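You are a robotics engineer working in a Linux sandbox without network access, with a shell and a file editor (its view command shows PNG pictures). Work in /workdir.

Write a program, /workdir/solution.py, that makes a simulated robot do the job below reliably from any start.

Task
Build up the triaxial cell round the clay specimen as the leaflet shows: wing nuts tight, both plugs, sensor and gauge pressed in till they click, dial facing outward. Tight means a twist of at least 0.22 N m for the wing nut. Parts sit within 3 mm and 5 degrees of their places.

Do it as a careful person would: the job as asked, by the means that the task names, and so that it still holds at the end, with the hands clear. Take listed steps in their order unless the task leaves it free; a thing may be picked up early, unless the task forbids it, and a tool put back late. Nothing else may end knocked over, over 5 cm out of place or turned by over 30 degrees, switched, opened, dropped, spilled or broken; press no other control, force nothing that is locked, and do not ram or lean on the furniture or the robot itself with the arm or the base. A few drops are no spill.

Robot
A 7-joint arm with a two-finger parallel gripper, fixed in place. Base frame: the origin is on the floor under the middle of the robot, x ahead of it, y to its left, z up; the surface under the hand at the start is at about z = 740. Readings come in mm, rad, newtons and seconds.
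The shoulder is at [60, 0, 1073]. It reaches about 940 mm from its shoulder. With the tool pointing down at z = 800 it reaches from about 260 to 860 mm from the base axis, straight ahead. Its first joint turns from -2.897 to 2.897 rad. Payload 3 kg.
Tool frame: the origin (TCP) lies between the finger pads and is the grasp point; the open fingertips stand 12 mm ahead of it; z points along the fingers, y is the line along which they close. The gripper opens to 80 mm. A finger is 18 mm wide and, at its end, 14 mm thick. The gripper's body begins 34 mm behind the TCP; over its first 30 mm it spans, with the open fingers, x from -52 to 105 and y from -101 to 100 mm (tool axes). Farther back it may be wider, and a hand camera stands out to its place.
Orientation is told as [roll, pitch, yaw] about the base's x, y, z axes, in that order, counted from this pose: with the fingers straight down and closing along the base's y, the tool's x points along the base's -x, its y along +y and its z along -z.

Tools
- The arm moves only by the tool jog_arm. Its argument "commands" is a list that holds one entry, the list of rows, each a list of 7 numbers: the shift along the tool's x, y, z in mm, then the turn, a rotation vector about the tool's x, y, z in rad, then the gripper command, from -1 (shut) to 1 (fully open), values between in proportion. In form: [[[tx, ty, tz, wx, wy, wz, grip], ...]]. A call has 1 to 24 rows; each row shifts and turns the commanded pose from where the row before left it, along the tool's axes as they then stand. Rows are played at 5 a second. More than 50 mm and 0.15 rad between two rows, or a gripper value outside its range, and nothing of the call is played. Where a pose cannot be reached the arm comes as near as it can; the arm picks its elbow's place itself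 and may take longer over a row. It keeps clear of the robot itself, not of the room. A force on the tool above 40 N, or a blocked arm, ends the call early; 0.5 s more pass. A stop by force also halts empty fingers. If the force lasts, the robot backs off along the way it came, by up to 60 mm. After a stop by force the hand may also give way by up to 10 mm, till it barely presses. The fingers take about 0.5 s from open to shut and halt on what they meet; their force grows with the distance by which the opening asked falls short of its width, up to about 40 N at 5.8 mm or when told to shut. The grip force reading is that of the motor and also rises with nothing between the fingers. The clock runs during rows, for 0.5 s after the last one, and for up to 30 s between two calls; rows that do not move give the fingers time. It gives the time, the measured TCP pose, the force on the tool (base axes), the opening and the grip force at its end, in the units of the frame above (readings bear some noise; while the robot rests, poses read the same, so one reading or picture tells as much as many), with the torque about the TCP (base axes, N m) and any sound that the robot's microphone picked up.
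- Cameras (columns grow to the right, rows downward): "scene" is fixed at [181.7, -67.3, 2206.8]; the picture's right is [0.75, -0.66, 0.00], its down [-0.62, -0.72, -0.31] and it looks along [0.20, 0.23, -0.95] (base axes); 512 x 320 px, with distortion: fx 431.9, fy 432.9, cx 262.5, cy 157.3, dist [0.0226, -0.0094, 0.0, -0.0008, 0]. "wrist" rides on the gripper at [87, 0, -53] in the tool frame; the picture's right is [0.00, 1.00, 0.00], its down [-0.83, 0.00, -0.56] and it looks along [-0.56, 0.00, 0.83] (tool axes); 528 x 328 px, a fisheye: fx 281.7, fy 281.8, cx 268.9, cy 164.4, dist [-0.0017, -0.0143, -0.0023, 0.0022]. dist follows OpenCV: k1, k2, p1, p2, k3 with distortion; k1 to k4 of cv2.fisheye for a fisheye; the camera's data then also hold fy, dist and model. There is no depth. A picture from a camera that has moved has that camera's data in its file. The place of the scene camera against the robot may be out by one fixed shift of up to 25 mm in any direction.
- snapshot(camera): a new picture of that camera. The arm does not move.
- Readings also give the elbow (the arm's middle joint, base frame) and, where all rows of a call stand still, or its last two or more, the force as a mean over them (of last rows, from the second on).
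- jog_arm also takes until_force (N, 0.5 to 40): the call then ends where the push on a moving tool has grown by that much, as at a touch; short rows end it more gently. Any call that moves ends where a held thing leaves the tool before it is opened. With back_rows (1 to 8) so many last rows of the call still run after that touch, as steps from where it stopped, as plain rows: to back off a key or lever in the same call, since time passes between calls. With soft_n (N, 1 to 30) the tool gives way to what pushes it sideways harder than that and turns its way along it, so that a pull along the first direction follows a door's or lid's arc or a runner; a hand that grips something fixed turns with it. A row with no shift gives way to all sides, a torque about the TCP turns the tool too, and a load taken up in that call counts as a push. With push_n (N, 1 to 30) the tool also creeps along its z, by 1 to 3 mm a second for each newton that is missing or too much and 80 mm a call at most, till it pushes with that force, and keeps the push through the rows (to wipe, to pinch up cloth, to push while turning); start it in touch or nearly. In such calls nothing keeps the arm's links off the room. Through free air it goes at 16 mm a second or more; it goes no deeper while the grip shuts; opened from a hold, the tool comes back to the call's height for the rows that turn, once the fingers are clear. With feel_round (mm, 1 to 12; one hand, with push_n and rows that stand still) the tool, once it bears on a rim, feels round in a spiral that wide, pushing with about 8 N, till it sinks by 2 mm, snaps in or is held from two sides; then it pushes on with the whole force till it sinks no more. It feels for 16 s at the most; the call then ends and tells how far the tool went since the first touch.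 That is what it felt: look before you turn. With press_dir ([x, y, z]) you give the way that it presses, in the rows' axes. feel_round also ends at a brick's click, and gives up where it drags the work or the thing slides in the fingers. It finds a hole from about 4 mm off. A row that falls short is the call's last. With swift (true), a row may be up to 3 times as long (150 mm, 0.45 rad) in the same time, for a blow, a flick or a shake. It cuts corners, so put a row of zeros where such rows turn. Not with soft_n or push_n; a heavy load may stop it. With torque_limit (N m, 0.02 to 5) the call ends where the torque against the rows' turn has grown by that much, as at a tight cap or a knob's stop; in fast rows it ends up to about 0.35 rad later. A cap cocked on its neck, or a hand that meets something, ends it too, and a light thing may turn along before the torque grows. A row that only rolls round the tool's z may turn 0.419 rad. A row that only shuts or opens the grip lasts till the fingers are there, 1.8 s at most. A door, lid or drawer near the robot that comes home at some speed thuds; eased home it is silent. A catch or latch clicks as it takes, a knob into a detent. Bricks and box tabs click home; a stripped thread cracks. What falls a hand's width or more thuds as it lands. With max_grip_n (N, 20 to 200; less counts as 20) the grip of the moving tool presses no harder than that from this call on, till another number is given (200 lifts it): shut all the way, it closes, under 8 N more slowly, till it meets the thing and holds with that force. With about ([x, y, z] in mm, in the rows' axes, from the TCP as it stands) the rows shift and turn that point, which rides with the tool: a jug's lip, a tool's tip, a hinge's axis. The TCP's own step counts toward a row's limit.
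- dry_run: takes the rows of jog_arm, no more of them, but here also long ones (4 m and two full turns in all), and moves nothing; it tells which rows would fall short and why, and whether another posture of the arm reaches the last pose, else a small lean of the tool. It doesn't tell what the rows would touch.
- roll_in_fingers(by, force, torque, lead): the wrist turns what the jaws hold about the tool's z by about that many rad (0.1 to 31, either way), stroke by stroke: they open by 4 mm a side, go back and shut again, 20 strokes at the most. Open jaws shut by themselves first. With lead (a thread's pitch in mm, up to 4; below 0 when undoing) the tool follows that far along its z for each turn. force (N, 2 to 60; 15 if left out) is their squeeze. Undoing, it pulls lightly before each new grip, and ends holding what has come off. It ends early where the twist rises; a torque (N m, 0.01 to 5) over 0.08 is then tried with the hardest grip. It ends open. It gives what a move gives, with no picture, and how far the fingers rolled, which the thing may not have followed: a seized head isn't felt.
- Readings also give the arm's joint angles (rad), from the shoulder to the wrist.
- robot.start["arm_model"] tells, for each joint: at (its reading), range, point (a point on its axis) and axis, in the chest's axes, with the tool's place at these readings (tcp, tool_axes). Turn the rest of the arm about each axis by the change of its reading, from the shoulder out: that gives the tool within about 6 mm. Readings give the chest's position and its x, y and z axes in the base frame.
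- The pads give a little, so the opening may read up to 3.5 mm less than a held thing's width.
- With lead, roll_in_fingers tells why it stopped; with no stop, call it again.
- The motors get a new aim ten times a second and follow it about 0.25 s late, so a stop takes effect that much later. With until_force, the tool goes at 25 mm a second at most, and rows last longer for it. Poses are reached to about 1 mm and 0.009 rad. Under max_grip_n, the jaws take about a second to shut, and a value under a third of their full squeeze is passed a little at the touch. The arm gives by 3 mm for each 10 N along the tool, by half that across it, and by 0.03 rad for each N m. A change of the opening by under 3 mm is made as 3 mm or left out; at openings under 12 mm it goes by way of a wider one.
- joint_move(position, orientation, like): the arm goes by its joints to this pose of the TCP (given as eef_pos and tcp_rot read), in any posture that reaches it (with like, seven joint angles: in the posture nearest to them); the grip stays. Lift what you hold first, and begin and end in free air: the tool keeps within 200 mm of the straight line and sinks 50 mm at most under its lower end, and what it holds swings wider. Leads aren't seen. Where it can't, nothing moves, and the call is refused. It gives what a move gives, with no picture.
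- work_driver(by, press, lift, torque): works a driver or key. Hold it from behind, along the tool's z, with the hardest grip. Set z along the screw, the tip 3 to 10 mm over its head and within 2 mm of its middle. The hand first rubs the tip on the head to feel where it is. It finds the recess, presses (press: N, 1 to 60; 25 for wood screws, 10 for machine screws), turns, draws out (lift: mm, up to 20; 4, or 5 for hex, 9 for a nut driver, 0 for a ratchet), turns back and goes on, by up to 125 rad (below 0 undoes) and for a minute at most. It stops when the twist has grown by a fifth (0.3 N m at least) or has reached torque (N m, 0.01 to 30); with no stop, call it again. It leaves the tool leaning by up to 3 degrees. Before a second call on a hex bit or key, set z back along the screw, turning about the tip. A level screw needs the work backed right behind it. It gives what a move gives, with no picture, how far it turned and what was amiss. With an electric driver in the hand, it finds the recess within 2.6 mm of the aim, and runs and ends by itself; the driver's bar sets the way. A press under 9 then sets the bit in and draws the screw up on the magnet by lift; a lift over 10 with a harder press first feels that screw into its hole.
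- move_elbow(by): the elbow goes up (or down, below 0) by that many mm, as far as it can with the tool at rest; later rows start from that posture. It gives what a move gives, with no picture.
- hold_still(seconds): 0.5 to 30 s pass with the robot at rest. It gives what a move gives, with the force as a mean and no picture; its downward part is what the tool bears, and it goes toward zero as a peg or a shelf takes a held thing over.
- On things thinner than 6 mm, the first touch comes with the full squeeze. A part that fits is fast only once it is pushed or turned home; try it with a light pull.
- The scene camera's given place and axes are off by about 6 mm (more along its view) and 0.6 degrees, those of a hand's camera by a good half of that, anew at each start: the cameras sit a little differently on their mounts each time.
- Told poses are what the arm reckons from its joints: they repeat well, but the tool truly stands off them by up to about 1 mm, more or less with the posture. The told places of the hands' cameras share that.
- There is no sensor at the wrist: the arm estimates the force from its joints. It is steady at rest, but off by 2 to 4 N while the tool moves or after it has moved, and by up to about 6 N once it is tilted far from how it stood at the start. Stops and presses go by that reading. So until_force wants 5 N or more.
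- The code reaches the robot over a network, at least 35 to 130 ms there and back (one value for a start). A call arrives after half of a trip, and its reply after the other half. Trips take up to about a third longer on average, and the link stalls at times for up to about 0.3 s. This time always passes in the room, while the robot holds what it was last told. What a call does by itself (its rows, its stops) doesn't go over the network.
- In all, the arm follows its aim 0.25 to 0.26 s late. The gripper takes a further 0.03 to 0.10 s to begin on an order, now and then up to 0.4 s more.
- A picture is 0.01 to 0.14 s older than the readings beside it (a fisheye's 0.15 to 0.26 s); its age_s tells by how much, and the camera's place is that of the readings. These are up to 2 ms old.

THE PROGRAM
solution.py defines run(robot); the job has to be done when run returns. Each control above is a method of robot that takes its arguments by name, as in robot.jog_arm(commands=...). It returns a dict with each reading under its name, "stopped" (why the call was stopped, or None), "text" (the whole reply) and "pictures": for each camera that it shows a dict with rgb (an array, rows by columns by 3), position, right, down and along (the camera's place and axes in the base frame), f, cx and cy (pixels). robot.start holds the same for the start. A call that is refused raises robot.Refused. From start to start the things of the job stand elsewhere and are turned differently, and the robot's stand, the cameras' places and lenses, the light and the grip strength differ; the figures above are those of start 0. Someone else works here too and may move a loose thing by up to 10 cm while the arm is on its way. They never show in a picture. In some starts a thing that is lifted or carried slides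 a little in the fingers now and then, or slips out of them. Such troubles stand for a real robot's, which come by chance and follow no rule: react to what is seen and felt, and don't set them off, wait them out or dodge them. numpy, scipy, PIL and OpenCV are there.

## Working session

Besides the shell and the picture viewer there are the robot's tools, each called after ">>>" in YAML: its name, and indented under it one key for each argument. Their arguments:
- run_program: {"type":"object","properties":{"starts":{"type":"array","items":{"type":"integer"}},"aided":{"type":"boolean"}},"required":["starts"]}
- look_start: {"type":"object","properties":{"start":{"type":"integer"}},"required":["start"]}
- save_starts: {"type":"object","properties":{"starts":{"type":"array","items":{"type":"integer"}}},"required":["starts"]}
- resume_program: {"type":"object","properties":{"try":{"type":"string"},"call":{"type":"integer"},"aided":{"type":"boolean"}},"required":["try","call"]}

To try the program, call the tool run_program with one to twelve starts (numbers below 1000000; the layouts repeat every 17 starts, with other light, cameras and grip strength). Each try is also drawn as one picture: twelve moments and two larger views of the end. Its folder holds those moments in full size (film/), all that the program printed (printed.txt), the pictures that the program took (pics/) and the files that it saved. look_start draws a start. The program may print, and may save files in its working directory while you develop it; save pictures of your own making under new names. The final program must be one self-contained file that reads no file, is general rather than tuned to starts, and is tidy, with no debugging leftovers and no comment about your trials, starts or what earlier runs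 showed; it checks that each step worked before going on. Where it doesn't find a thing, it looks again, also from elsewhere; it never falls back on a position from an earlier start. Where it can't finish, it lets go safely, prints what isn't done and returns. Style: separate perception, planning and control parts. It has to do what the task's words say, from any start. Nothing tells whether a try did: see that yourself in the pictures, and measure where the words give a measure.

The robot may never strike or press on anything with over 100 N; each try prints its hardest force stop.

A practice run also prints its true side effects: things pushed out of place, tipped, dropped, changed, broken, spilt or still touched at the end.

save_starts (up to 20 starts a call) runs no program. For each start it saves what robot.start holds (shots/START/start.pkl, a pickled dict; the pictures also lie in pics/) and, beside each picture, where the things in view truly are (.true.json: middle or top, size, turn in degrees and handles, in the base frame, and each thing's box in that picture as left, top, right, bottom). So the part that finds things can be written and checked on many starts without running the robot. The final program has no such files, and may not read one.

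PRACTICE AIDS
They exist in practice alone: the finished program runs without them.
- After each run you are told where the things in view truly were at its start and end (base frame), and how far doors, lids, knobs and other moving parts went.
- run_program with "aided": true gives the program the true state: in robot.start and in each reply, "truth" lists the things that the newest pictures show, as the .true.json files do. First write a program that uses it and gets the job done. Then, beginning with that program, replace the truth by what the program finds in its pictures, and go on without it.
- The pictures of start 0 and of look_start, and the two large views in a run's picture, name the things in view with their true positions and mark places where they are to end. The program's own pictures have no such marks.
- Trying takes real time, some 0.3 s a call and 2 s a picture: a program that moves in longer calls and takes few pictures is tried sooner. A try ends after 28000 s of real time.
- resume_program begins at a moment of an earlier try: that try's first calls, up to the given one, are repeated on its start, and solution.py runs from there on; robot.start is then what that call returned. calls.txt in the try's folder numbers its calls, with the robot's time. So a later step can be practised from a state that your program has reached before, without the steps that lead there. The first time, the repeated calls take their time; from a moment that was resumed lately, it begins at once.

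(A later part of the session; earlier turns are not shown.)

```bash
cd /workdir && ls -la . src dev && wc -l src/* dev/*.py
```

```text
.:
total 76
drwxr-xr-x  8 agent agent  4096 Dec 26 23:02 .
drwxr-xr-x 22 root  root   4096 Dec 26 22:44 ..
drwxr-xr-x  2 agent agent  4096 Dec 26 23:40 dev
drwxr-xr-x  2 agent agent  4096 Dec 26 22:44 pics
drwxr-xr-x 18 agent agent  4096 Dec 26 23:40 runs
drwxr-xr-x 36 agent agent  4096 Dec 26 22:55 shots
-rw-r--r--  1 agent agent 33494 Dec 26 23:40 solution.py
drwxr-xr-x  2 agent agent  4096 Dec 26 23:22 src
drwxr-xr-x  3 agent agent  4096 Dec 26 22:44 start0

dev:
total 10140
drwxr-xr-x 2 agent agent    4096 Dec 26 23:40 .
drwxr-xr-x 8 agent agent    4096 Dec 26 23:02 ..
-rw-r--r-- 1 agent agent  825390 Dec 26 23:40 a.png
-rw-r--r-- 1 agent agent 1721383 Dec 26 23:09 b.png
-rw-r--r-- 1 agent agent    2160 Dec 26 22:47 basic.py
-rw-r--r-- 1 agent agent     266 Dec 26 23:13 build.py
-rw-r--r-- 1 agent agent 2112545 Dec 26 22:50 c.png
-rw-r--r-- 1 agent agent   23300 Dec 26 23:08 cal007.pkl
-rw-r--r-- 1 agent agent    3345 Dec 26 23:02 cam.py
-rw-r--r-- 1 agent agent    1832 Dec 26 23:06 d1.py
-rw-r--r-- 1 agent agent    1913 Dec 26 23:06 d2.py
-rw-r--r-- 1 agent agent     667 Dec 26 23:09 d3.py
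-rw-r--r-- 1 agent agent    3601 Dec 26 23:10 d4.py
-rw-r--r-- 1 agent agent    6635 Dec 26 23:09 dims.py
-rw-r--r-- 1 agent agent    1835 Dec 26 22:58 e1.py
-rw-r--r-- 1 agent agent    3454 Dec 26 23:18 e2.py
-rw-r--r-- 1 agent agent    1017 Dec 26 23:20 e3.py
-rw-r--r-- 1 agent agent    2182 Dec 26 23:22 e4.py
-rw-r--r-- 1 agent agent    1304 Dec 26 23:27 e5.py
-rw-r--r-- 1 agent agent    1768 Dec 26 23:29 e6.py
-rw-r--r-- 1 agent agent     716 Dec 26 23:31 e7.py
-rw-r--r-- 1 agent agent    1061 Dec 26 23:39 e8.py
-rw-r--r-- 1 agent agent     304 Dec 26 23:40 e8b.py
-rw-r--r-- 1 agent agent     698 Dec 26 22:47 lst.py
-rw-r--r-- 1 agent agent 2284523 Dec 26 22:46 m_a.png
-rw-r--r-- 1 agent agent 2091552 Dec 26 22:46 m_b.png
-rw-r--r-- 1 agent agent     472 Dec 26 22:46 mont.py
-rw-r--r-- 1 agent agent    2995 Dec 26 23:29 poses0.pkl
-rw-r--r-- 1 agent agent    2113 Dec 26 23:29 poses0.py
-rw-r--r-- 1 agent agent     839 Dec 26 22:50 sheet.py
-rw-r--r-- 1 agent agent     770 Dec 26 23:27 x.py
-rw-r--r-- 1 agent agent 1207982 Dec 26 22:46 z.png

src:
total 48
drwxr-xr-x 2 agent agent  4096 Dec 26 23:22 .
drwxr-xr-x 8 agent agent  4096 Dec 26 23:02 ..
-rw-r--r-- 1 agent agent   202 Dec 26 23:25 s00_header.py
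-rw-r--r-- 1 agent agent 12121 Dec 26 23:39 s10_geometry.py
-rw-r--r-- 1 agent agent  6422 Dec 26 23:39 s20_parts.py
-rw-r--r-- 1 agent agent  9853 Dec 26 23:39 s40_arm.py
-rw-r--r-- 1 agent agent  3812 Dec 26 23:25 s60_control.py
   11 src/s00_header.py
  304 src/s10_geometry.py
  137 src/s20_parts.py
  186 src/s40_arm.py
   86 src/s60_control.py
   45 dev/basic.py
    6 dev/build.py
   53 dev/cam.py
   28 dev/d1.py
   29 dev/d2.py
   10 dev/d3.py
   50 dev/d4.py
  107 dev/dims.py
   27 dev/e1.py
   55 dev/e2.py
   20 dev/e3.py
   29 dev/e4.py
   15 dev/e5.py
   22 dev/e6.py
    8 dev/e7.py
   12 dev/e8.py
    6 dev/e8b.py
   13 dev/lst.py
   10 dev/mont.py
   40 dev/poses0.py
   15 dev/sheet.py
   11 dev/x.py
 1335 total
```

```bash
cd /workdir && cat src/s00_header.py src/s10_geometry.py src/s20_parts.py
```

```text
"""Builds up a triaxial cell round a clay specimen, as its leaflet shows."""

import functools
import itertools
import math

import cv2
import numpy as np
from scipy.spatial.transform import Rotation


# ============================================================================
# Geometry: frames and simple solids (mm, rad)
# ============================================================================

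X_AXIS, Y_AXIS, UP = np.eye(3)


def unit(v):
    v = np.asarray(v, float)
    return v / (np.linalg.norm(v, axis=-1, keepdims=True) + 1e-12)


def wrap(angle, period=2 * math.pi):
    return (angle + period / 2) % period - period / 2


def frame(place=(0, 0, 0), axes=None):
    T = np.eye(4)
    T[:3, 3] = place
    if axes is not None:
        T[:3, :3] = axes
    return T


def shift(x=0.0, y=0.0, z=0.0):
    return frame((x, y, z))


def turn(vector):
    return frame(axes=cv2.Rodrigues(np.asarray(vector, float))[0])


def turn_x(angle):
    return turn((angle, 0, 0))


def turn_y(angle):
    return turn((0, angle, 0))


def turn_z(angle):
    return turn((0, 0, angle))


def inverse(T):
    return frame(-T[:3, :3].T @ T[:3, 3], T[:3, :3].T)


def apply(T, points):
    return np.asarray(points, float) @ T[:3, :3].T + T[:3, 3]


def turn_vector(R):
    return Rotation.from_matrix(R[:3, :3]).as_rotvec()


def angle_between(a, b):
    return math.acos(float(np.clip(unit(a) @ unit(b), -1, 1)))


def heading(vector):
    return math.atan2(vector[1], vector[0])


def nudged(T, twist):
    """T shifted by twist[:3] and turned about its own origin by twist[3:], in base axes."""
    return frame(T[:3, 3] + twist[:3], turn(twist[3:])[:3, :3] @ T[:3, :3])


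def raised(T, height):
    return shift(z=height) @ T


def between(A, B, share):
    """The pose that lies this share of the straight way from A to B."""
    rotation = turn_vector(A[:3, :3].T @ B[:3, :3])
    axes = Rotation.from_matrix(A[:3, :3]) * Rotation.from_rotvec(share * rotation)
    return frame(A[:3, 3] + share * (B[:3, 3] - A[:3, 3]), axes.as_matrix())


def gap(A, B):
    """Distance and angle between two poses."""
    return (float(np.linalg.norm(A[:3, 3] - B[:3, 3])),
            float(np.linalg.norm(turn_vector(A[:3, :3].T @ B[:3, :3]))))


def circle(count):
    angles = (np.arange(count) + 0.5) * 2 * math.pi / count
    return np.c_[np.cos(angles), np.sin(angles), np.zeros(count)]


def midpoints(a, b, spacing):
    count = max(1, round(np.linalg.norm(np.subtract(b, a)) / spacing))
    return np.add(a, np.outer((np.arange(count) + 0.5) / count, np.subtract(b, a)))


def slab_span(offset, slope, low, high):
    """Range of t in which low <= offset + t * slope <= high."""
    slope = np.where(np.abs(slope) < 1e-9, 1e-9, slope)
    first, second = (low - offset) / slope, (high - offset) / slope
    return np.minimum(first, second), np.maximum(first, second)


def round_span(origins, rays, radius):
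    """Range of t in which |origin + t * ray| <= radius."""
    a = (rays * rays).sum(-1) + 1e-12
    b = (origins * rays).sum(-1)
    disc = b * b - a * ((origins * origins).sum(-1) - radius ** 2)
    root = np.sqrt(np.maximum(disc, 0))
    return np.where(disc > 0, (-b - root) / a, np.inf), (-b + root) / a


class Rod:
    """A solid cylinder along the z of its frame."""

    def __init__(self, radius, low, high, at=None, paint=None):
        self.radius, self.low, self.high, self.paint = radius, low, high, paint
        self.at = np.eye(4) if at is None else at
        self.into = inverse(self.at)

    def distance(self, points):
        p = apply(self.into, points)
        side = np.hypot(p[..., 0], p[..., 1]) - self.radius
        ends = np.maximum(self.low - p[..., 2], p[..., 2] - self.high)
        return np.hypot(np.maximum(side, 0), np.maximum(ends, 0)) + np.minimum(np.maximum(side, ends), 0)

    def span(self, origins, rays, inset):
        o, d = apply(self.into, origins), rays @ self.at[:3, :3]
        near, far = round_span(o[..., :2], d[..., :2], self.radius - inset)
        enter, leave = slab_span(o[..., 2], d[..., 2], self.low + inset, self.high - inset)
        return np.maximum(near, enter), np.minimum(far, leave)

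    def skin(self, spacing):
        levels = np.linspace(self.low, self.high, 2 + int((self.high - self.low) / spacing))
        rings = [(self.radius, z) for z in levels]
        rings += [(r, z) for r in np.arange(self.radius - spacing, 0, -spacing) for z in (self.low, self.high)]
        return apply(self.at, np.vstack([r * circle(6 + int(6.3 * r / spacing)) + z * UP for r, z in rings]))


class Prism:
    """A convex polygon (counter-clockwise) drawn out along the z of its frame."""

    def __init__(self, corners, low, high, at=None, paint=None):
        self.corners = np.c_[np.asarray(corners, float), np.zeros(len(corners))]
        self.low, self.high, self.paint = low, high, paint
        self.at = np.eye(4) if at is None else at
        self.into = inverse(self.at)
        self.sides = unit(np.cross(np.roll(self.corners, -1, 0) - self.corners, UP))
        self.normals = np.vstack([self.sides, UP, -UP])
        self.offsets = np.r_[(self.sides * self.corners).sum(1), high, -low]

    def distance(self, points):
        return (apply(self.into, points) @ self.normals.T - self.offsets).max(-1)

    def span(self, origins, rays, inset):
        room = self.offsets - inset - apply(self.into, origins) @ self.normals.T
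        slope = rays @ self.at[:3, :3] @ self.normals.T
        t = room / np.where(np.abs(slope) < 1e-9, 1e-9, slope)
        return np.where(slope < -1e-9, t, -np.inf).max(-1), np.where(slope >= -1e-9, t, np.inf).min(-1)

    def skin(self, spacing):
        rim = np.vstack([self.corners] + [midpoints(a, b, spacing) for a, b
                                          in zip(self.corners, np.roll(self.corners, -1, 0))])
        levels = np.linspace(self.low, self.high, 2 + int((self.high - self.low) / spacing))
        low, high = self.corners.min(0), self.corners.max(0)
        grid = np.mgrid[low[0]:high[0]:spacing, low[1]:high[1]:spacing, 0:1].reshape(3, -1).T
        lid = grid[(grid @ self.sides.T <= self.offsets[:-2]).all(1)]
        return apply(self.at, np.vstack([lid + self.low * UP, lid + self.high * UP] + [rim + z * UP for z in levels]))

    def creases(self, spacing):
        rows = []
        for k, (a, b) in enumerate(zip(self.corners, np.roll(self.corners, -1, 0))):
            for z, cap in ((self.low, -UP), (self.high, UP)):
                rows += [(p + z * UP, unit(b - a), self.sides[k], cap, RIDGE) for p in midpoints(a, b, spacing)]
            kind = RIDGE if self.sides[k] @ self.sides[k - 1] < 0.7 else SMOOTH
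            rows += [(p, UP, self.sides[k], self.sides[k - 1], kind)
                     for p in midpoints(a + self.low * UP, a + self.high * UP, spacing)]
        return rows

    def solids(self):
        return [self]

    def horizon(self, eye, spacing):
        return []


def block(x, y, z, at=None, paint=None):
    """A box from three (low, high) pairs."""
    return Prism([(x[0], y[0]), (x[1], y[0]), (x[1], y[1]), (x[0], y[1])], z[0], z[1], at, paint)


RIDGE, GROOVE, SMOOTH = range(3)


class Turned:
    """A body of revolution from its (radius, z) profile, with the material on the left."""

    def __init__(self, profile, at=None, paint=None, solid=True):
        self.profile, self.paint, self.solid = np.asarray(profile, float), paint, solid
        self.at = np.eye(4) if at is None else at
        steps = unit(np.diff(self.profile, axis=0))
        self.normals = np.c_[steps[:, 1], -steps[:, 0]]

    def creases(self, spacing):
        rows = []
        for (radius, z), before, after in zip(self.profile[1:-1], self.normals[:-1], self.normals[1:]):
            kind = RIDGE if before[0] * after[1] - before[1] * after[0] >= 0 else GROOVE
            for out in circle(max(12, round(2 * math.pi * radius / spacing))):
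                rows.append((radius * out + z * UP, np.cross(UP, out), before[0] * out + before[1] * UP,
                             after[0] * out + after[1] * UP, kind))
        return rows

    def barrels(self):
        return [(a[0], a[1], b[1]) for a, b in zip(self.profile, self.profile[1:]) if a[0] == b[0] and b[1] > a[1]]

    def solids(self):
        return [Rod(r, low, high, self.at, self.paint) for r, low, high in self.barrels()] if self.solid else []

    def horizon(self, eye, spacing):
        """The lines along which the sight grazes the barrels: (points, direction) in this body's frame."""
        lines, away = [], max(math.hypot(eye[0], eye[1]), 1e-6)
        for radius, low, high in self.barrels():
            if away > radius and high - low > 2.5:
                for side in (-1, 1):
                    angle = heading(eye) + side * math.acos(radius / away)
                    foot = radius * np.array([math.cos(angle), math.sin(angle), 0])
                    points = midpoints(foot + low * UP, foot + high * UP, spacing)
                    lines.append((points, np.tile(UP, (len(points), 1))))
        return lines


class Ball:
    """A sphere round the origin of its frame."""

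    def __init__(self, radius, paint=None):
        self.radius, self.paint, self.at = radius, paint, np.eye(4)

    def distance(self, points):
        return np.linalg.norm(points, axis=-1) - self.radius

    def span(self, origins, rays, inset):
        return round_span(origins, rays, self.radius - inset)

    def skin(self, spacing):
        return np.vstack([self.radius * (math.cos(a) * circle(16) + math.sin(a) * UP) for a in np.linspace(-1.5, 1.5, 9)])

    def creases(self, spacing):
        return []

    def solids(self):
        return [self]

    def horizon(self, eye, spacing):
        sight, share = unit(eye), min(0.99, self.radius / np.linalg.norm(eye))
        side = unit(np.cross(sight, (0.6, 0.8, 0.01)))
        out = circle(28) @ np.array([side, np.cross(sight, side), sight])
        return [(self.radius * (share * sight + math.sqrt(1 - share ** 2) * out), np.cross(sight, out))]


def mark(radius, z, at=None):
    """A circle on a face that looks along z: a hole's rim or a painted ring."""
    return Turned([(radius + 1, z), (radius, z), (0, z)], at, solid=False)


class Shape:
    """A rigid thing made of pieces. It tells which edges show from a place and how far points are from it."""

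    def __init__(self, pieces, spacing=2.0, hull=None):
        self.pieces, self.spacing = pieces, spacing
        self.solids = [solid for piece in pieces for solid in piece.solids()]
        self.hull = hull or self.solids
        rows = [(apply(piece.at, p), *(np.array([t, a, b]) @ piece.at[:3, :3].T), kind)
                for piece in pieces for p, t, a, b, kind in piece.creases(spacing)]
        self.creases = [np.array(column) for column in zip(*rows)]
        self.skin = np.vstack([solid.skin(min(3.0, 1.3 * spacing)) for solid in self.hull])
        self.middle = (self.skin.min(0) + self.skin.max(0)) / 2
        self.size = float(np.linalg.norm(self.skin - self.middle, axis=1).max())

    def distance(self, points):
        return np.min([solid.distance(points) for solid in self.hull], axis=0)

    def hides(self, points, eye, inset=0.35):
        hidden = np.zeros(len(points), bool)
        for solid in self.solids:
            enter, leave = solid.span(points, eye - points, inset)
            hidden |= (enter < leave) & (leave > 0) & (enter < 1)
        return hidden

    def outline(self, eye):
        """Points on the edges that show from the eye, and the edges' directions, in the shape's frame."""
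        points, tangents = [], []
        if self.creases:
            p, t, first, second, kind = self.creases
            facing = (((eye - p) * first).sum(1) > 0).astype(int) + (((eye - p) * second).sum(1) > 0)
            shows = np.choose(kind, [facing > 0, facing == 2, facing == 1])
            points.append(p[shows])
            tangents.append(t[shows])
        for piece in self.pieces:
            for p, t in piece.horizon(apply(inverse(piece.at), eye), self.spacing):
                points.append(apply(piece.at, p))
                tangents.append(t @ piece.at[:3, :3].T)
        points, tangents = np.vstack(points), np.vstack(tangents)
        shows = ~self.hides(points, eye)
        return points[shows], tangents[shows]
# ============================================================================
# The kit: shapes and sizes. A part's z is up when it is fitted, and 0 is its foot.
# ============================================================================

TABLE_Z = 740.0
PLATE_TOP, BOSS_TOP, PEDESTAL_TOP, ROD_TOP, PORT_TOP = 22.0, 34.0, 50.0, 193.0, 38.0
ROD_PLACES = [(x * 53.03, y * 53.03) for x, y in ((1, 1), (-1, -1), (-1, 1), (1, -1))]
PORT_PLACES = {"red plug": (55.0, -116.0), "gauge": (0.0, -116.0), "sensor": (-55.0, -116.0)}
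HEAD_UNDER, HEAD_TOP, BUSH_TOP, VENT_PLACE = 6.0, 18.0, 46.0, (0.0, -37.0)
RING_THICK, DISC_THICK, WALL_HEIGHT = 5.0, 7.0, 145.0
RACK_TOP, RAIL_TOP = 24.0, 17.0
RACK_HOLES = [(-105.0, 6.4), (-55.0, 3.5), (-5.0, 4.5), (55.0, 4.5), (115.0, 4.5)]
ON_ITS_BACK = turn_x(math.pi / 2)


def drum(radius, low, high, paint, at=None):
    return Turned([(0, low), (radius, low), (radius, high), (0, high)], at, paint)


def knob(radius, low, high, bevel, paint, at=None):
    return Turned([(0, low), (radius, low), (radius, high - bevel), (radius - bevel, high), (0, high)], at, paint)


def tube(inner, outer, height):
    return Turned([(inner, 0), (outer, 0), (outer, height), (inner, height), (inner, 0), (outer, 0)], solid=False)


class Pipe(Rod):
    """The bulk of a tube, for keeping clear of it."""

    def __init__(self, inner, outer, height):
        super().__init__(outer, 0, height)
        self.inner = inner

    def distance(self, points):
        return np.maximum(super().distance(points), self.inner - np.hypot(points[..., 0], points[..., 1]))

    def skin(self, spacing):
        levels = np.linspace(0, self.high, 2 + int(self.high / 12))
        radii = np.linspace(self.inner, self.radius, 2 + int((self.radius - self.inner) / spacing))
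        return np.vstack([r * circle(int(6.3 * r / spacing)) + z * UP for r in radii for z in levels])


def base_shape():
    pieces = [Turned([(88, 0), (88, PLATE_TOP - 2), (86, PLATE_TOP), (45, PLATE_TOP), (45, BOSS_TOP - 3), (42, BOSS_TOP),
                      (19, BOSS_TOP), (19, PEDESTAL_TOP - 1), (18, PEDESTAL_TOP), (0, PEDESTAL_TOP)], paint="grey"),
              block((-77.2, 77.2), (-140, -92.5), (0, 22.5), paint="grey")]
    pieces += [Turned([(3.9, PLATE_TOP), (3.9, ROD_TOP - 0.5), (0, ROD_TOP - 0.5)], shift(*place))
               for place in ROD_PLACES]
    for place in PORT_PLACES.values():
        at = shift(*place)
        pieces += [Turned([(8.9, 22.5), (8.9, PORT_TOP - 0.3), (0, PORT_TOP - 0.3)], at, "brass"),
                   mark(3.8, PORT_TOP - 0.3, at), mark(15.85, 22.5, at)]
    steps = [Rod(86, 0, PLATE_TOP), Rod(42, 0, BOSS_TOP), Rod(18, 0, PEDESTAL_TOP)]
    return Shape(pieces, 3.0, hull=steps + [solid for piece in pieces for solid in piece.solids()])


def head_shape():
    corners = [(x * 54 + 11.8 * math.cos(a), y * 54 + 11.8 * math.sin(a))
               for k, (x, y) in enumerate(((1, 1), (-1, 1), (-1, -1), (1, -1)))
               for a in np.linspace(0, math.pi / 2, 6) + k * math.pi / 2]
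    plate = Prism(corners, HEAD_UNDER, HEAD_TOP, paint="blue")
    bush = Turned([(17, HEAD_TOP), (16, HEAD_TOP), (16, BUSH_TOP), (0, BUSH_TOP)], paint="brass")
    holes = [mark(4.3, HEAD_TOP, shift(*place)) for place in ROD_PLACES]
    holes += [mark(5.8, BUSH_TOP), mark(2.95, HEAD_TOP, shift(*VENT_PLACE))]
    return Shape([plate, bush] + holes, 2.5, hull=[plate, Rod(46, 0, HEAD_UNDER)] + bush.solids())


def nut_shape():
    wing = [(8, 1.8), (9.9, 1.8), (22.8, 12.4), (22.5, 21.2), (19.8, 23.8), (12.9, 22.9), (8.1, 12)]
    wings = [Prism(wing, -2.1, 2.1, turn_z(a) @ ON_ITS_BACK, "grey") for a in (0, math.pi)]
    return Shape([drum(9.5, 0, 12, "grey"), mark(4.5, 12), mark(4.5, 0, turn_x(math.pi))] + wings, 1.5)


def hexagon(radius, low, high, paint):
    return Prism([(radius * math.cos(k * math.pi / 3), radius * math.sin(k * math.pi / 3)) for k in range(6)],
                 low, high, paint=paint)


def gauge_shape():
    """The dial looks along -y."""
    case = Turned([(0, -11), (23, -11), (24.9, -9), (24.9, 9), (23, 11), (0, 11)], shift(z=53.6) @ ON_ITS_BACK, "dial")
    stem, neck = drum(3.75, 0, 11, "brass"), hexagon(7.6, 11, 30, "brass")
    return Shape([stem, neck, case], 1.5, hull=stem.solids() + [neck, Rod(25, -11, 11, case.at)])


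def rack_shape():
    return Shape([block((-134.9, 134.9), (-25.9, 25.9), (0, RACK_TOP), paint="wood")]
                 + [mark(radius, RACK_TOP, shift(x)) for x, radius in RACK_HOLES], 2.5)


def tray_shape():
    rails = [block((x - 3.9, x + 3.9), (-60, 60), (7.6, RAIL_TOP), paint="wood") for x in (25, 85)]
    return Shape([block((-119.9, 119.9), (-61.9, 61.9), (0, 7.6), paint="wood")] + rails, 3.0)


def leaflet_shape():
    """A stiff sheet that leans back along +y on a strut; the origin is the middle of its foot."""
    sheet = block((-210, 210), (0, 297), (-2, 0), shift(z=4) @ turn_x(math.radians(62)), "white")
    return Shape([sheet], 6.0, hull=[sheet, block((-210, 210), (0, 200), (0, 6))])


SHAPES = {
    "base": base_shape(),
    "ring": Shape([tube(46.1, 56.9, RING_THICK)], 3.0, hull=[Pipe(46, 57, RING_THICK)]),
    "disc": Shape([drum(19, 0, DISC_THICK, "pale")]),
    "specimen": Shape([drum(18.9, 0, 75.8, "wood")]),
    "cap": Shape([drum(18.9, 0, 20, "brass"), mark(6.9, 20)]),
    "ball": Shape([Ball(7.0, "grey")]),
    "wall": Shape([tube(46.9, 52, WALL_HEIGHT)], 3.0, hull=[Pipe(47, 52, WALL_HEIGHT)]),
    "head": head_shape(),
    "nut": nut_shape(),
    "ram": Shape([drum(5.6, 0, 61, "grey"), knob(11, 61, 76, 1.6, "grey")], 1.5),
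    "vent plug": Shape([drum(2.5, 0, 8, "brass"), knob(7.95, 8, 26, 1.5, "yellow")], 1.2),
    "red plug": Shape([drum(3.75, 0, 11, "brass"), knob(9.5, 11, 37, 2, "red")], 1.5),
    "sensor": Shape([drum(3.75, 0, 11, "brass"), drum(7, 11, 20, "grey"), knob(10.9, 20, 63.5, 2, "blue")], 1.5),
    "gauge": gauge_shape(),
    "holder": Shape([drum(15.6, 0, 12, "black"), drum(8.9, 12, 16, "black"), mark(4.4, 16)]),
    "rack": rack_shape(),
    "tray": tray_shape(),
    "leaflet": leaflet_shape(),
}


class Thing:
    """One thing on the bench, with the pose it is believed to have."""

    def __init__(self, kind, pose):
        self.kind, self.shape, self.pose = kind, SHAPES[kind], pose

    @property
    def middle(self):
        return apply(self.pose, self.shape.middle)

    @property
    def upright(self):
        return self.pose[2, 2] > 0.9
```

```bash
cd /workdir && cat src/s40_arm.py src/s60_control.py
```

```text
# ============================================================================
# Planning, 1: the arm's kinematics and the room it needs
# ============================================================================

FINGERS_DOWN = frame(axes=np.diag([-1.0, 1.0, -1.0]))
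TIP_AHEAD = 12.2
ACROSS = frame(axes=np.array([[0.0, 0.0, 1.0], [1.0, 0.0, 0.0], [0.0, 1.0, 0.0]]))
ALONGSIDE = frame(axes=np.array([[0.0, 1.0, 0.0], [0.0, 0.0, 1.0], [1.0, 0.0, 0.0]]))
FINGER_SOLIDS = [block((-9, 9), (0, 14.3), (-6.3, TIP_AHEAD)),
                 Prism([(7.5, -6), (17.5, -22), (25.5, -22), (14.5, -6)], -10.5, 10.5, ACROSS),
                 block((-10.5, 10.5), (17, 26), (-35, -22))]
HAND_SOLIDS = [Prism([(-34, -21), (-34, 21), (-95, 32), (-135, 32), (-135, -32), (-95, -32)], -104, 104, ALONGSIDE),
               block((-53, -25), (-18, 18), (-97, -56)),
               Prism([(-61, 91), (-82, 107), (-118, 30), (-106, 30)], -15, 15, ALONGSIDE),
               Prism([(-50, 97), (-76, 114), (-97, 91), (-97, 70), (-63, 72)], -16, 16, ALONGSIDE),
               block((-37, 37), (-91, 0), (-162, -116)),
               Rod(46, -297, -116)]
WRIST_SOLIDS = [Rod(52, -130, 130, ON_ITS_BACK), block((-88, 0), (-46, 46), (-46, 70))]
FOREARM_SOLIDS = [block((-60, 60), (-125, 125), (-260, 0)), Rod(70, -420, -200)]


def tool_pose(place, yaw, lean=0.0, roll=0.0):
    """Fingers down, the camera on the side away from the heading yaw; lean tips the fingers toward that heading."""
    return frame(place) @ turn_z(yaw) @ turn_x(roll) @ turn_y(-lean) @ FINGERS_DOWN


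def pose_of(reading):
    return frame(reading["eef_pos"], Rotation.from_euler("xyz", reading["tcp_rot"]).as_matrix()) @ FINGERS_DOWN


def orientation_of(pose):
    return Rotation.from_matrix((pose @ FINGERS_DOWN)[:3, :3]).as_euler("xyz")


def cloud(solids, spacing):
    return np.vstack([solid.skin(spacing) for solid in solids])


def finger_points(opening):
    one = FINGER_POINTS + (0, opening / 2, 0)
    return np.vstack([one, one * (1, -1, 1)])


FINGER_POINTS, HAND_POINTS = cloud(FINGER_SOLIDS, 4.5), cloud(HAND_SOLIDS, 12.0)
FOREARM_POINTS, WRIST_POINTS = cloud(FOREARM_SOLIDS, 40.0), cloud(WRIST_SOLIDS, 25.0)


class Kinematics:
    """Forward and inverse kinematics, for many joint sets at once, from the model that the robot tells."""

    def __init__(self, start):
        model = start["arm_model"]
        self.low, self.high = np.array(model["range"]).T
        points = np.array(model["point"] + [model["tcp"]]) + start["chest position"]
        axes, tool = unit(model["axis"]), np.array(model["tool_axes"]).T
        for k, angle in enumerate(model["at"]):
            back = turn(-angle * axes[k])[:3, :3]
            points[k + 1:] = (points[k + 1:] - points[k]) @ back.T + points[k]
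            axes[k + 1:], tool = axes[k + 1:] @ back.T, back @ tool
        self.shoulder, self.steps, self.axes = points[0], np.diff(points, axis=0), axes
        self.tool = Rotation.from_matrix(tool).as_matrix()
        self.spins = [np.cross(np.eye(3), axis) for axis in axes]

    def links(self, q):
        """For each joint its place and the axes of the link after it, and the place of the TCP."""
        place, axes = np.tile(self.shoulder, (len(q), 1)), np.eye(3)
        places, frames = [], []
        for k, spin in enumerate(self.spins):
            sin, cos = np.sin(q[:, k])[:, None, None], np.cos(q[:, k])[:, None, None]
            axes = axes @ (np.eye(3) + sin * spin + (1 - cos) * (spin @ spin))
            places.append(place)
            frames.append(axes)
            place = place + axes @ self.steps[k]
        return places, frames, place

    def forward(self, q):
        _, frames, tcp = self.links(np.atleast_2d(q))
        return np.array([frame(place, axes @ self.tool) for place, axes in zip(tcp, frames[-1])])

    def wrist_frames(self, q):
        """The frames of the forearm and of the wrist, both at the sixth joint."""
        places, frames, _ = self.links(q)
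        return [np.array([frame(*pair) for pair in zip(places[5], frames[k])]) for k in (4, 5)]

    def azimuth(self, place):
        return heading(np.asarray(place) - self.shoulder)

    def radius(self, place):
        return float(np.linalg.norm((np.asarray(place) - self.shoulder)[:2]))

    def first_guess(self, pose):
        wrist = pose[:3, 3] - 200 * pose[:3, 2]
        azimuth = self.azimuth(wrist)
        upright = turn(unit(np.cross(pose[:3, 2], -UP)) * angle_between(pose[:3, 2], -UP)) @ pose
        middle = (self.low[6] + self.high[6]) / 2
        spin = middle + wrap(azimuth - heading(-upright[:3, 0]) - middle)
        return np.array([azimuth, 0.3, 0, 1.9, 0, 0.95, np.clip(spin, self.low[6] + 0.1, self.high[6] - 0.1)])

    def reach(self, poses):
        """Joint angles with the elbow up, and how much room is left: below 0 the pose is out of reach."""
        poses = np.asarray(poses)
        guesses = np.array([self.first_guess(pose) for pose in poses])
        q, room = guesses.copy(), np.full(len(poses), -1.0)
        near = np.linalg.norm(poses[:, :3, 3] - 207 * poses[:, :3, 2] - self.shoulder, axis=1) < 810
        for twist in (0.0, -1.4, 1.4):
            open_ = np.flatnonzero(near & (room < 0.15))
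            if len(open_):
                found, left = self.solve(poses[open_], guesses[open_] + twist * np.array([0, 0, 0, 0, 1, 0, -0.8]))
                better = left > room[open_]
                q[open_[better]], room[open_[better]] = found[better], left[better]
        return q, room

    def solve(self, poses, seeds, rounds=30):
        poses = np.asarray(poses)
        q = np.array(np.broadcast_to(seeds, (len(poses), 7)), float)
        for step in range(rounds):
            places, frames, tcp = self.links(q)
            twist = Rotation.from_matrix(poses[:, :3, :3] @ np.swapaxes(frames[-1] @ self.tool, 1, 2)).as_rotvec()
            miss = np.c_[(poses[:, :3, 3] - tcp) / 400, twist]
            axes = np.stack([axes @ axis for axes, axis in zip(frames, self.axes)], 1)
            J = np.swapaxes(np.concatenate([np.cross(axes, tcp[:, None] - np.stack(places, 1)) / 400, axes], 2), 1, 2)
            wish = np.clip(self.low + 0.3 - q, 0, None) - np.clip(q - self.high + 0.3, 0, None)
            wish[:, 2] -= 0.3 * q[:, 2]
            wish *= step < rounds - 6
            pull = np.linalg.solve(J @ np.swapaxes(J, 1, 2) + 1e-3 * np.eye(6), miss[..., None] - J @ wish[..., None])
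            move = wish + (np.swapaxes(J, 1, 2) @ pull)[..., 0]
            q = np.clip(q + move / np.maximum(1, np.abs(move).max(1, keepdims=True) / 0.4), self.low, self.high)
        room = np.minimum(np.minimum(q - self.low, self.high - q).min(1) - 0.04, q[:, 3] - 0.6)
        return q, np.where(np.abs(miss).max(1) < 2e-3, room, -1.0)


def disk(radius):
    size = int(radius + 0.5)
    return (np.hypot(*np.mgrid[-size:size + 1, -size:size + 1]) <= radius + 0.3).astype(np.uint8)


class Space:
    """The bench as a map of heights, one cell a millimetre. Where the hand has room, it can also rise freely."""

    MARGINS = (1, 2, 4, 7, 12, 20)

    def __init__(self, kinematics, things):
        self.kinematics = kinematics
        points = np.vstack([apply(thing.pose, thing.shape.skin) for thing in things])
        self.corner = np.floor(points[:, :2].min(0)) - 30
        cells = np.rint(points[:, :2] - self.corner).astype(int)
        heights = np.zeros(cells.max(0) + 30, np.float32)
        np.maximum.at(heights, (cells[:, 0], cells[:, 1]), (points[:, 2] - TABLE_Z).astype(np.float32))
        heights = cv2.morphologyEx(heights, cv2.MORPH_CLOSE, np.ones((5, 5), np.uint8))
        self.maps, grown = {}, 0
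        for margin in self.MARGINS:
            self.maps[margin] = heights = cv2.dilate(heights, disk(margin - grown))
            grown = margin

    def lack(self, poses, points, margin):
        """How far each pose must rise for its points to stand over everything within the margin of them."""
        heights, lacks = self.maps[margin], []
        for chunk in np.array_split(np.asarray(poses, np.float32), 1 + len(poses) // 100):
            x, y, z = np.swapaxes(chunk[:, :3, :3] @ points.T.astype(np.float32) + chunk[:, :3, 3:], 0, 1)
            rows = np.clip(x - np.float32(self.corner[0] - 0.5), 0, heights.shape[0] - 1).astype(np.intp)
            columns = np.clip(y - np.float32(self.corner[1] - 0.5), 0, heights.shape[1] - 1).astype(np.intp)
            lacks.append((heights[rows, columns] - z).max(1, initial=-np.inf) + TABLE_Z)
        return np.concatenate(lacks)

    def arm_lack(self, q):
        forearm, wrist = self.kinematics.wrist_frames(q)
        return np.maximum(self.lack(forearm, FOREARM_POINTS, 20), self.lack(wrist, WRIST_POINTS, 12))

    def crowds_robot(self, poses):
        ends = np.array([(110.0, 0, -70), (0, 104, -60), (0, -104, -60), (0, 0, 0), (-53, 0, -70), (0, 0, -200)])
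        offsets = (poses[:, :2, :3] @ ends.T + poses[:, :2, 3:]) - self.kinematics.shoulder[:2, None]
        return np.linalg.norm(offsets, axis=1).min(1) < 190

    def grade(self, poses, opening):
        """From 0, where the hand would touch something, to 4, where it has ample room."""
        grades, fingers = np.zeros(len(poses), int), finger_points(opening)
        left = np.flatnonzero(~self.crowds_robot(poses))
        for grade, (near, far) in enumerate(((1, 4), (2, 4), (4, 7), (7, 12)), 1):
            left = left[self.lack(poses[left], fingers, near) < 0.0]
            left = left[self.lack(poses[left], HAND_POINTS, far) < -1.5 * grade]
            grades[left] = grade
        return grades

    def cruise_lack(self, poses, opening, load):
        """How far the poses must rise for the hand and the points of its load to travel safely."""
        return np.max([self.lack(poses, points, 20) for points in (finger_points(opening), HAND_POINTS, load)], 0) + 18
# ============================================================================
# Control: moving the hand and working the fingers
# ============================================================================

class Trouble(Exception):
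    """A step did not go as meant."""


class Arm:
    """Turns wishes about the tool's pose into calls on the robot, and keeps the last reading."""

    def __init__(self, robot):
        self.robot, self.reading = robot, robot.start
        self.aim, self.opening, self.heard = self.pose, 80.0, ""

    @property
    def pose(self):
        return pose_of(self.reading)

    @property
    def joints(self):
        return np.array(self.reading["joint angles"])

    @property
    def width(self):
        return self.reading["width"]

    def call(self, name, **arguments):
        self.reading = getattr(self.robot, name)(**arguments)
        self.heard += self.reading["text"]
        return self.reading

    def jog(self, steps, **options):
        """Plays relative steps, each a frame in the tool's axes. Tells whether something stopped them."""
        rows = [[*map(float, step[:3, 3]), *map(float, turn_vector(step)), self.opening / 40 - 1] for step in steps]
        stopped = False
        for first in range(0, len(rows), 24):
            reading = self.call("jog_arm", commands=[rows[first:first + 24]], **options)
            stopped = bool(reading["stopped"]) or "out of reach" in reading["text"]
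            if stopped:
                break
        self._track(functools.reduce(np.matmul, steps, self.aim), stopped)
        return stopped

    def _track(self, end, stopped):
        """Reckons where the commanded pose lies now. The readings scatter about it, so they only draw it along."""
        measured = self.pose
        if stopped:
            way = unit(end[:3, 3] - self.aim[:3, 3])
            end = frame(self.aim[:3, 3] + way * (way @ (measured[:3, 3] - self.aim[:3, 3])), end[:3, :3])
        distance, angle = gap(end, measured)
        self.aim = frame(between(end, measured, 1.0 if distance > 1.5 else 0.2)[:3, 3],
                         between(end, measured, 1.0 if angle > 0.012 else 0.1)[:3, :3])

    def follow(self, goals, pace=45.0, **options):
        """Goes through the poses in straight lines, gently at both ends. Tells whether something stopped it."""
        corners = [self.aim] + list(goals)
        lengths = [max(distance, 330 * angle, 1e-3) for distance, angle in map(gap, corners, corners[1:])]
        marks = np.cumsum([0] + lengths)
        done, stride, poses = 0.0, min(pace, 8.0), corners[:1]
        while done < marks[-1] - 1e-6:
            left = marks[-1] - done
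            stride = min(pace, 1.6 * stride, max(6.0, 0.6 * left))
            done = min(marks[-1], done + stride)
            k = min(len(lengths), int(np.searchsorted(marks, done - 1e-9))) - 1
            poses.append(between(corners[k], corners[k + 1], (done - marks[k]) / lengths[k]))
        return self.jog([inverse(a) @ b for a, b in zip(poses, poses[1:])], **options)

    def move(self, *goals, pace=45.0):
        """A move through free air, which must arrive."""
        stopped = self.follow(goals, pace)
        distance, angle = gap(self.pose, goals[-1])
        if stopped or distance > 8 or angle > 0.05:
            raise Trouble("the arm did not arrive")

    def feel(self, goal, force=5.0, pace=3.0):
        """Goes toward the goal till the tool meets something. Tells whether it did."""
        return self.follow([goal], pace, until_force=force)

    def rest(self, seconds=0.5):
        return self.call("hold_still", seconds=seconds)

    def set_fingers(self, opening, force=200.0):
        self.opening = float(np.clip(opening, 0, 80))
        self.jog([np.eye(4)] * 3, max_grip_n=force)
        return self.width
```

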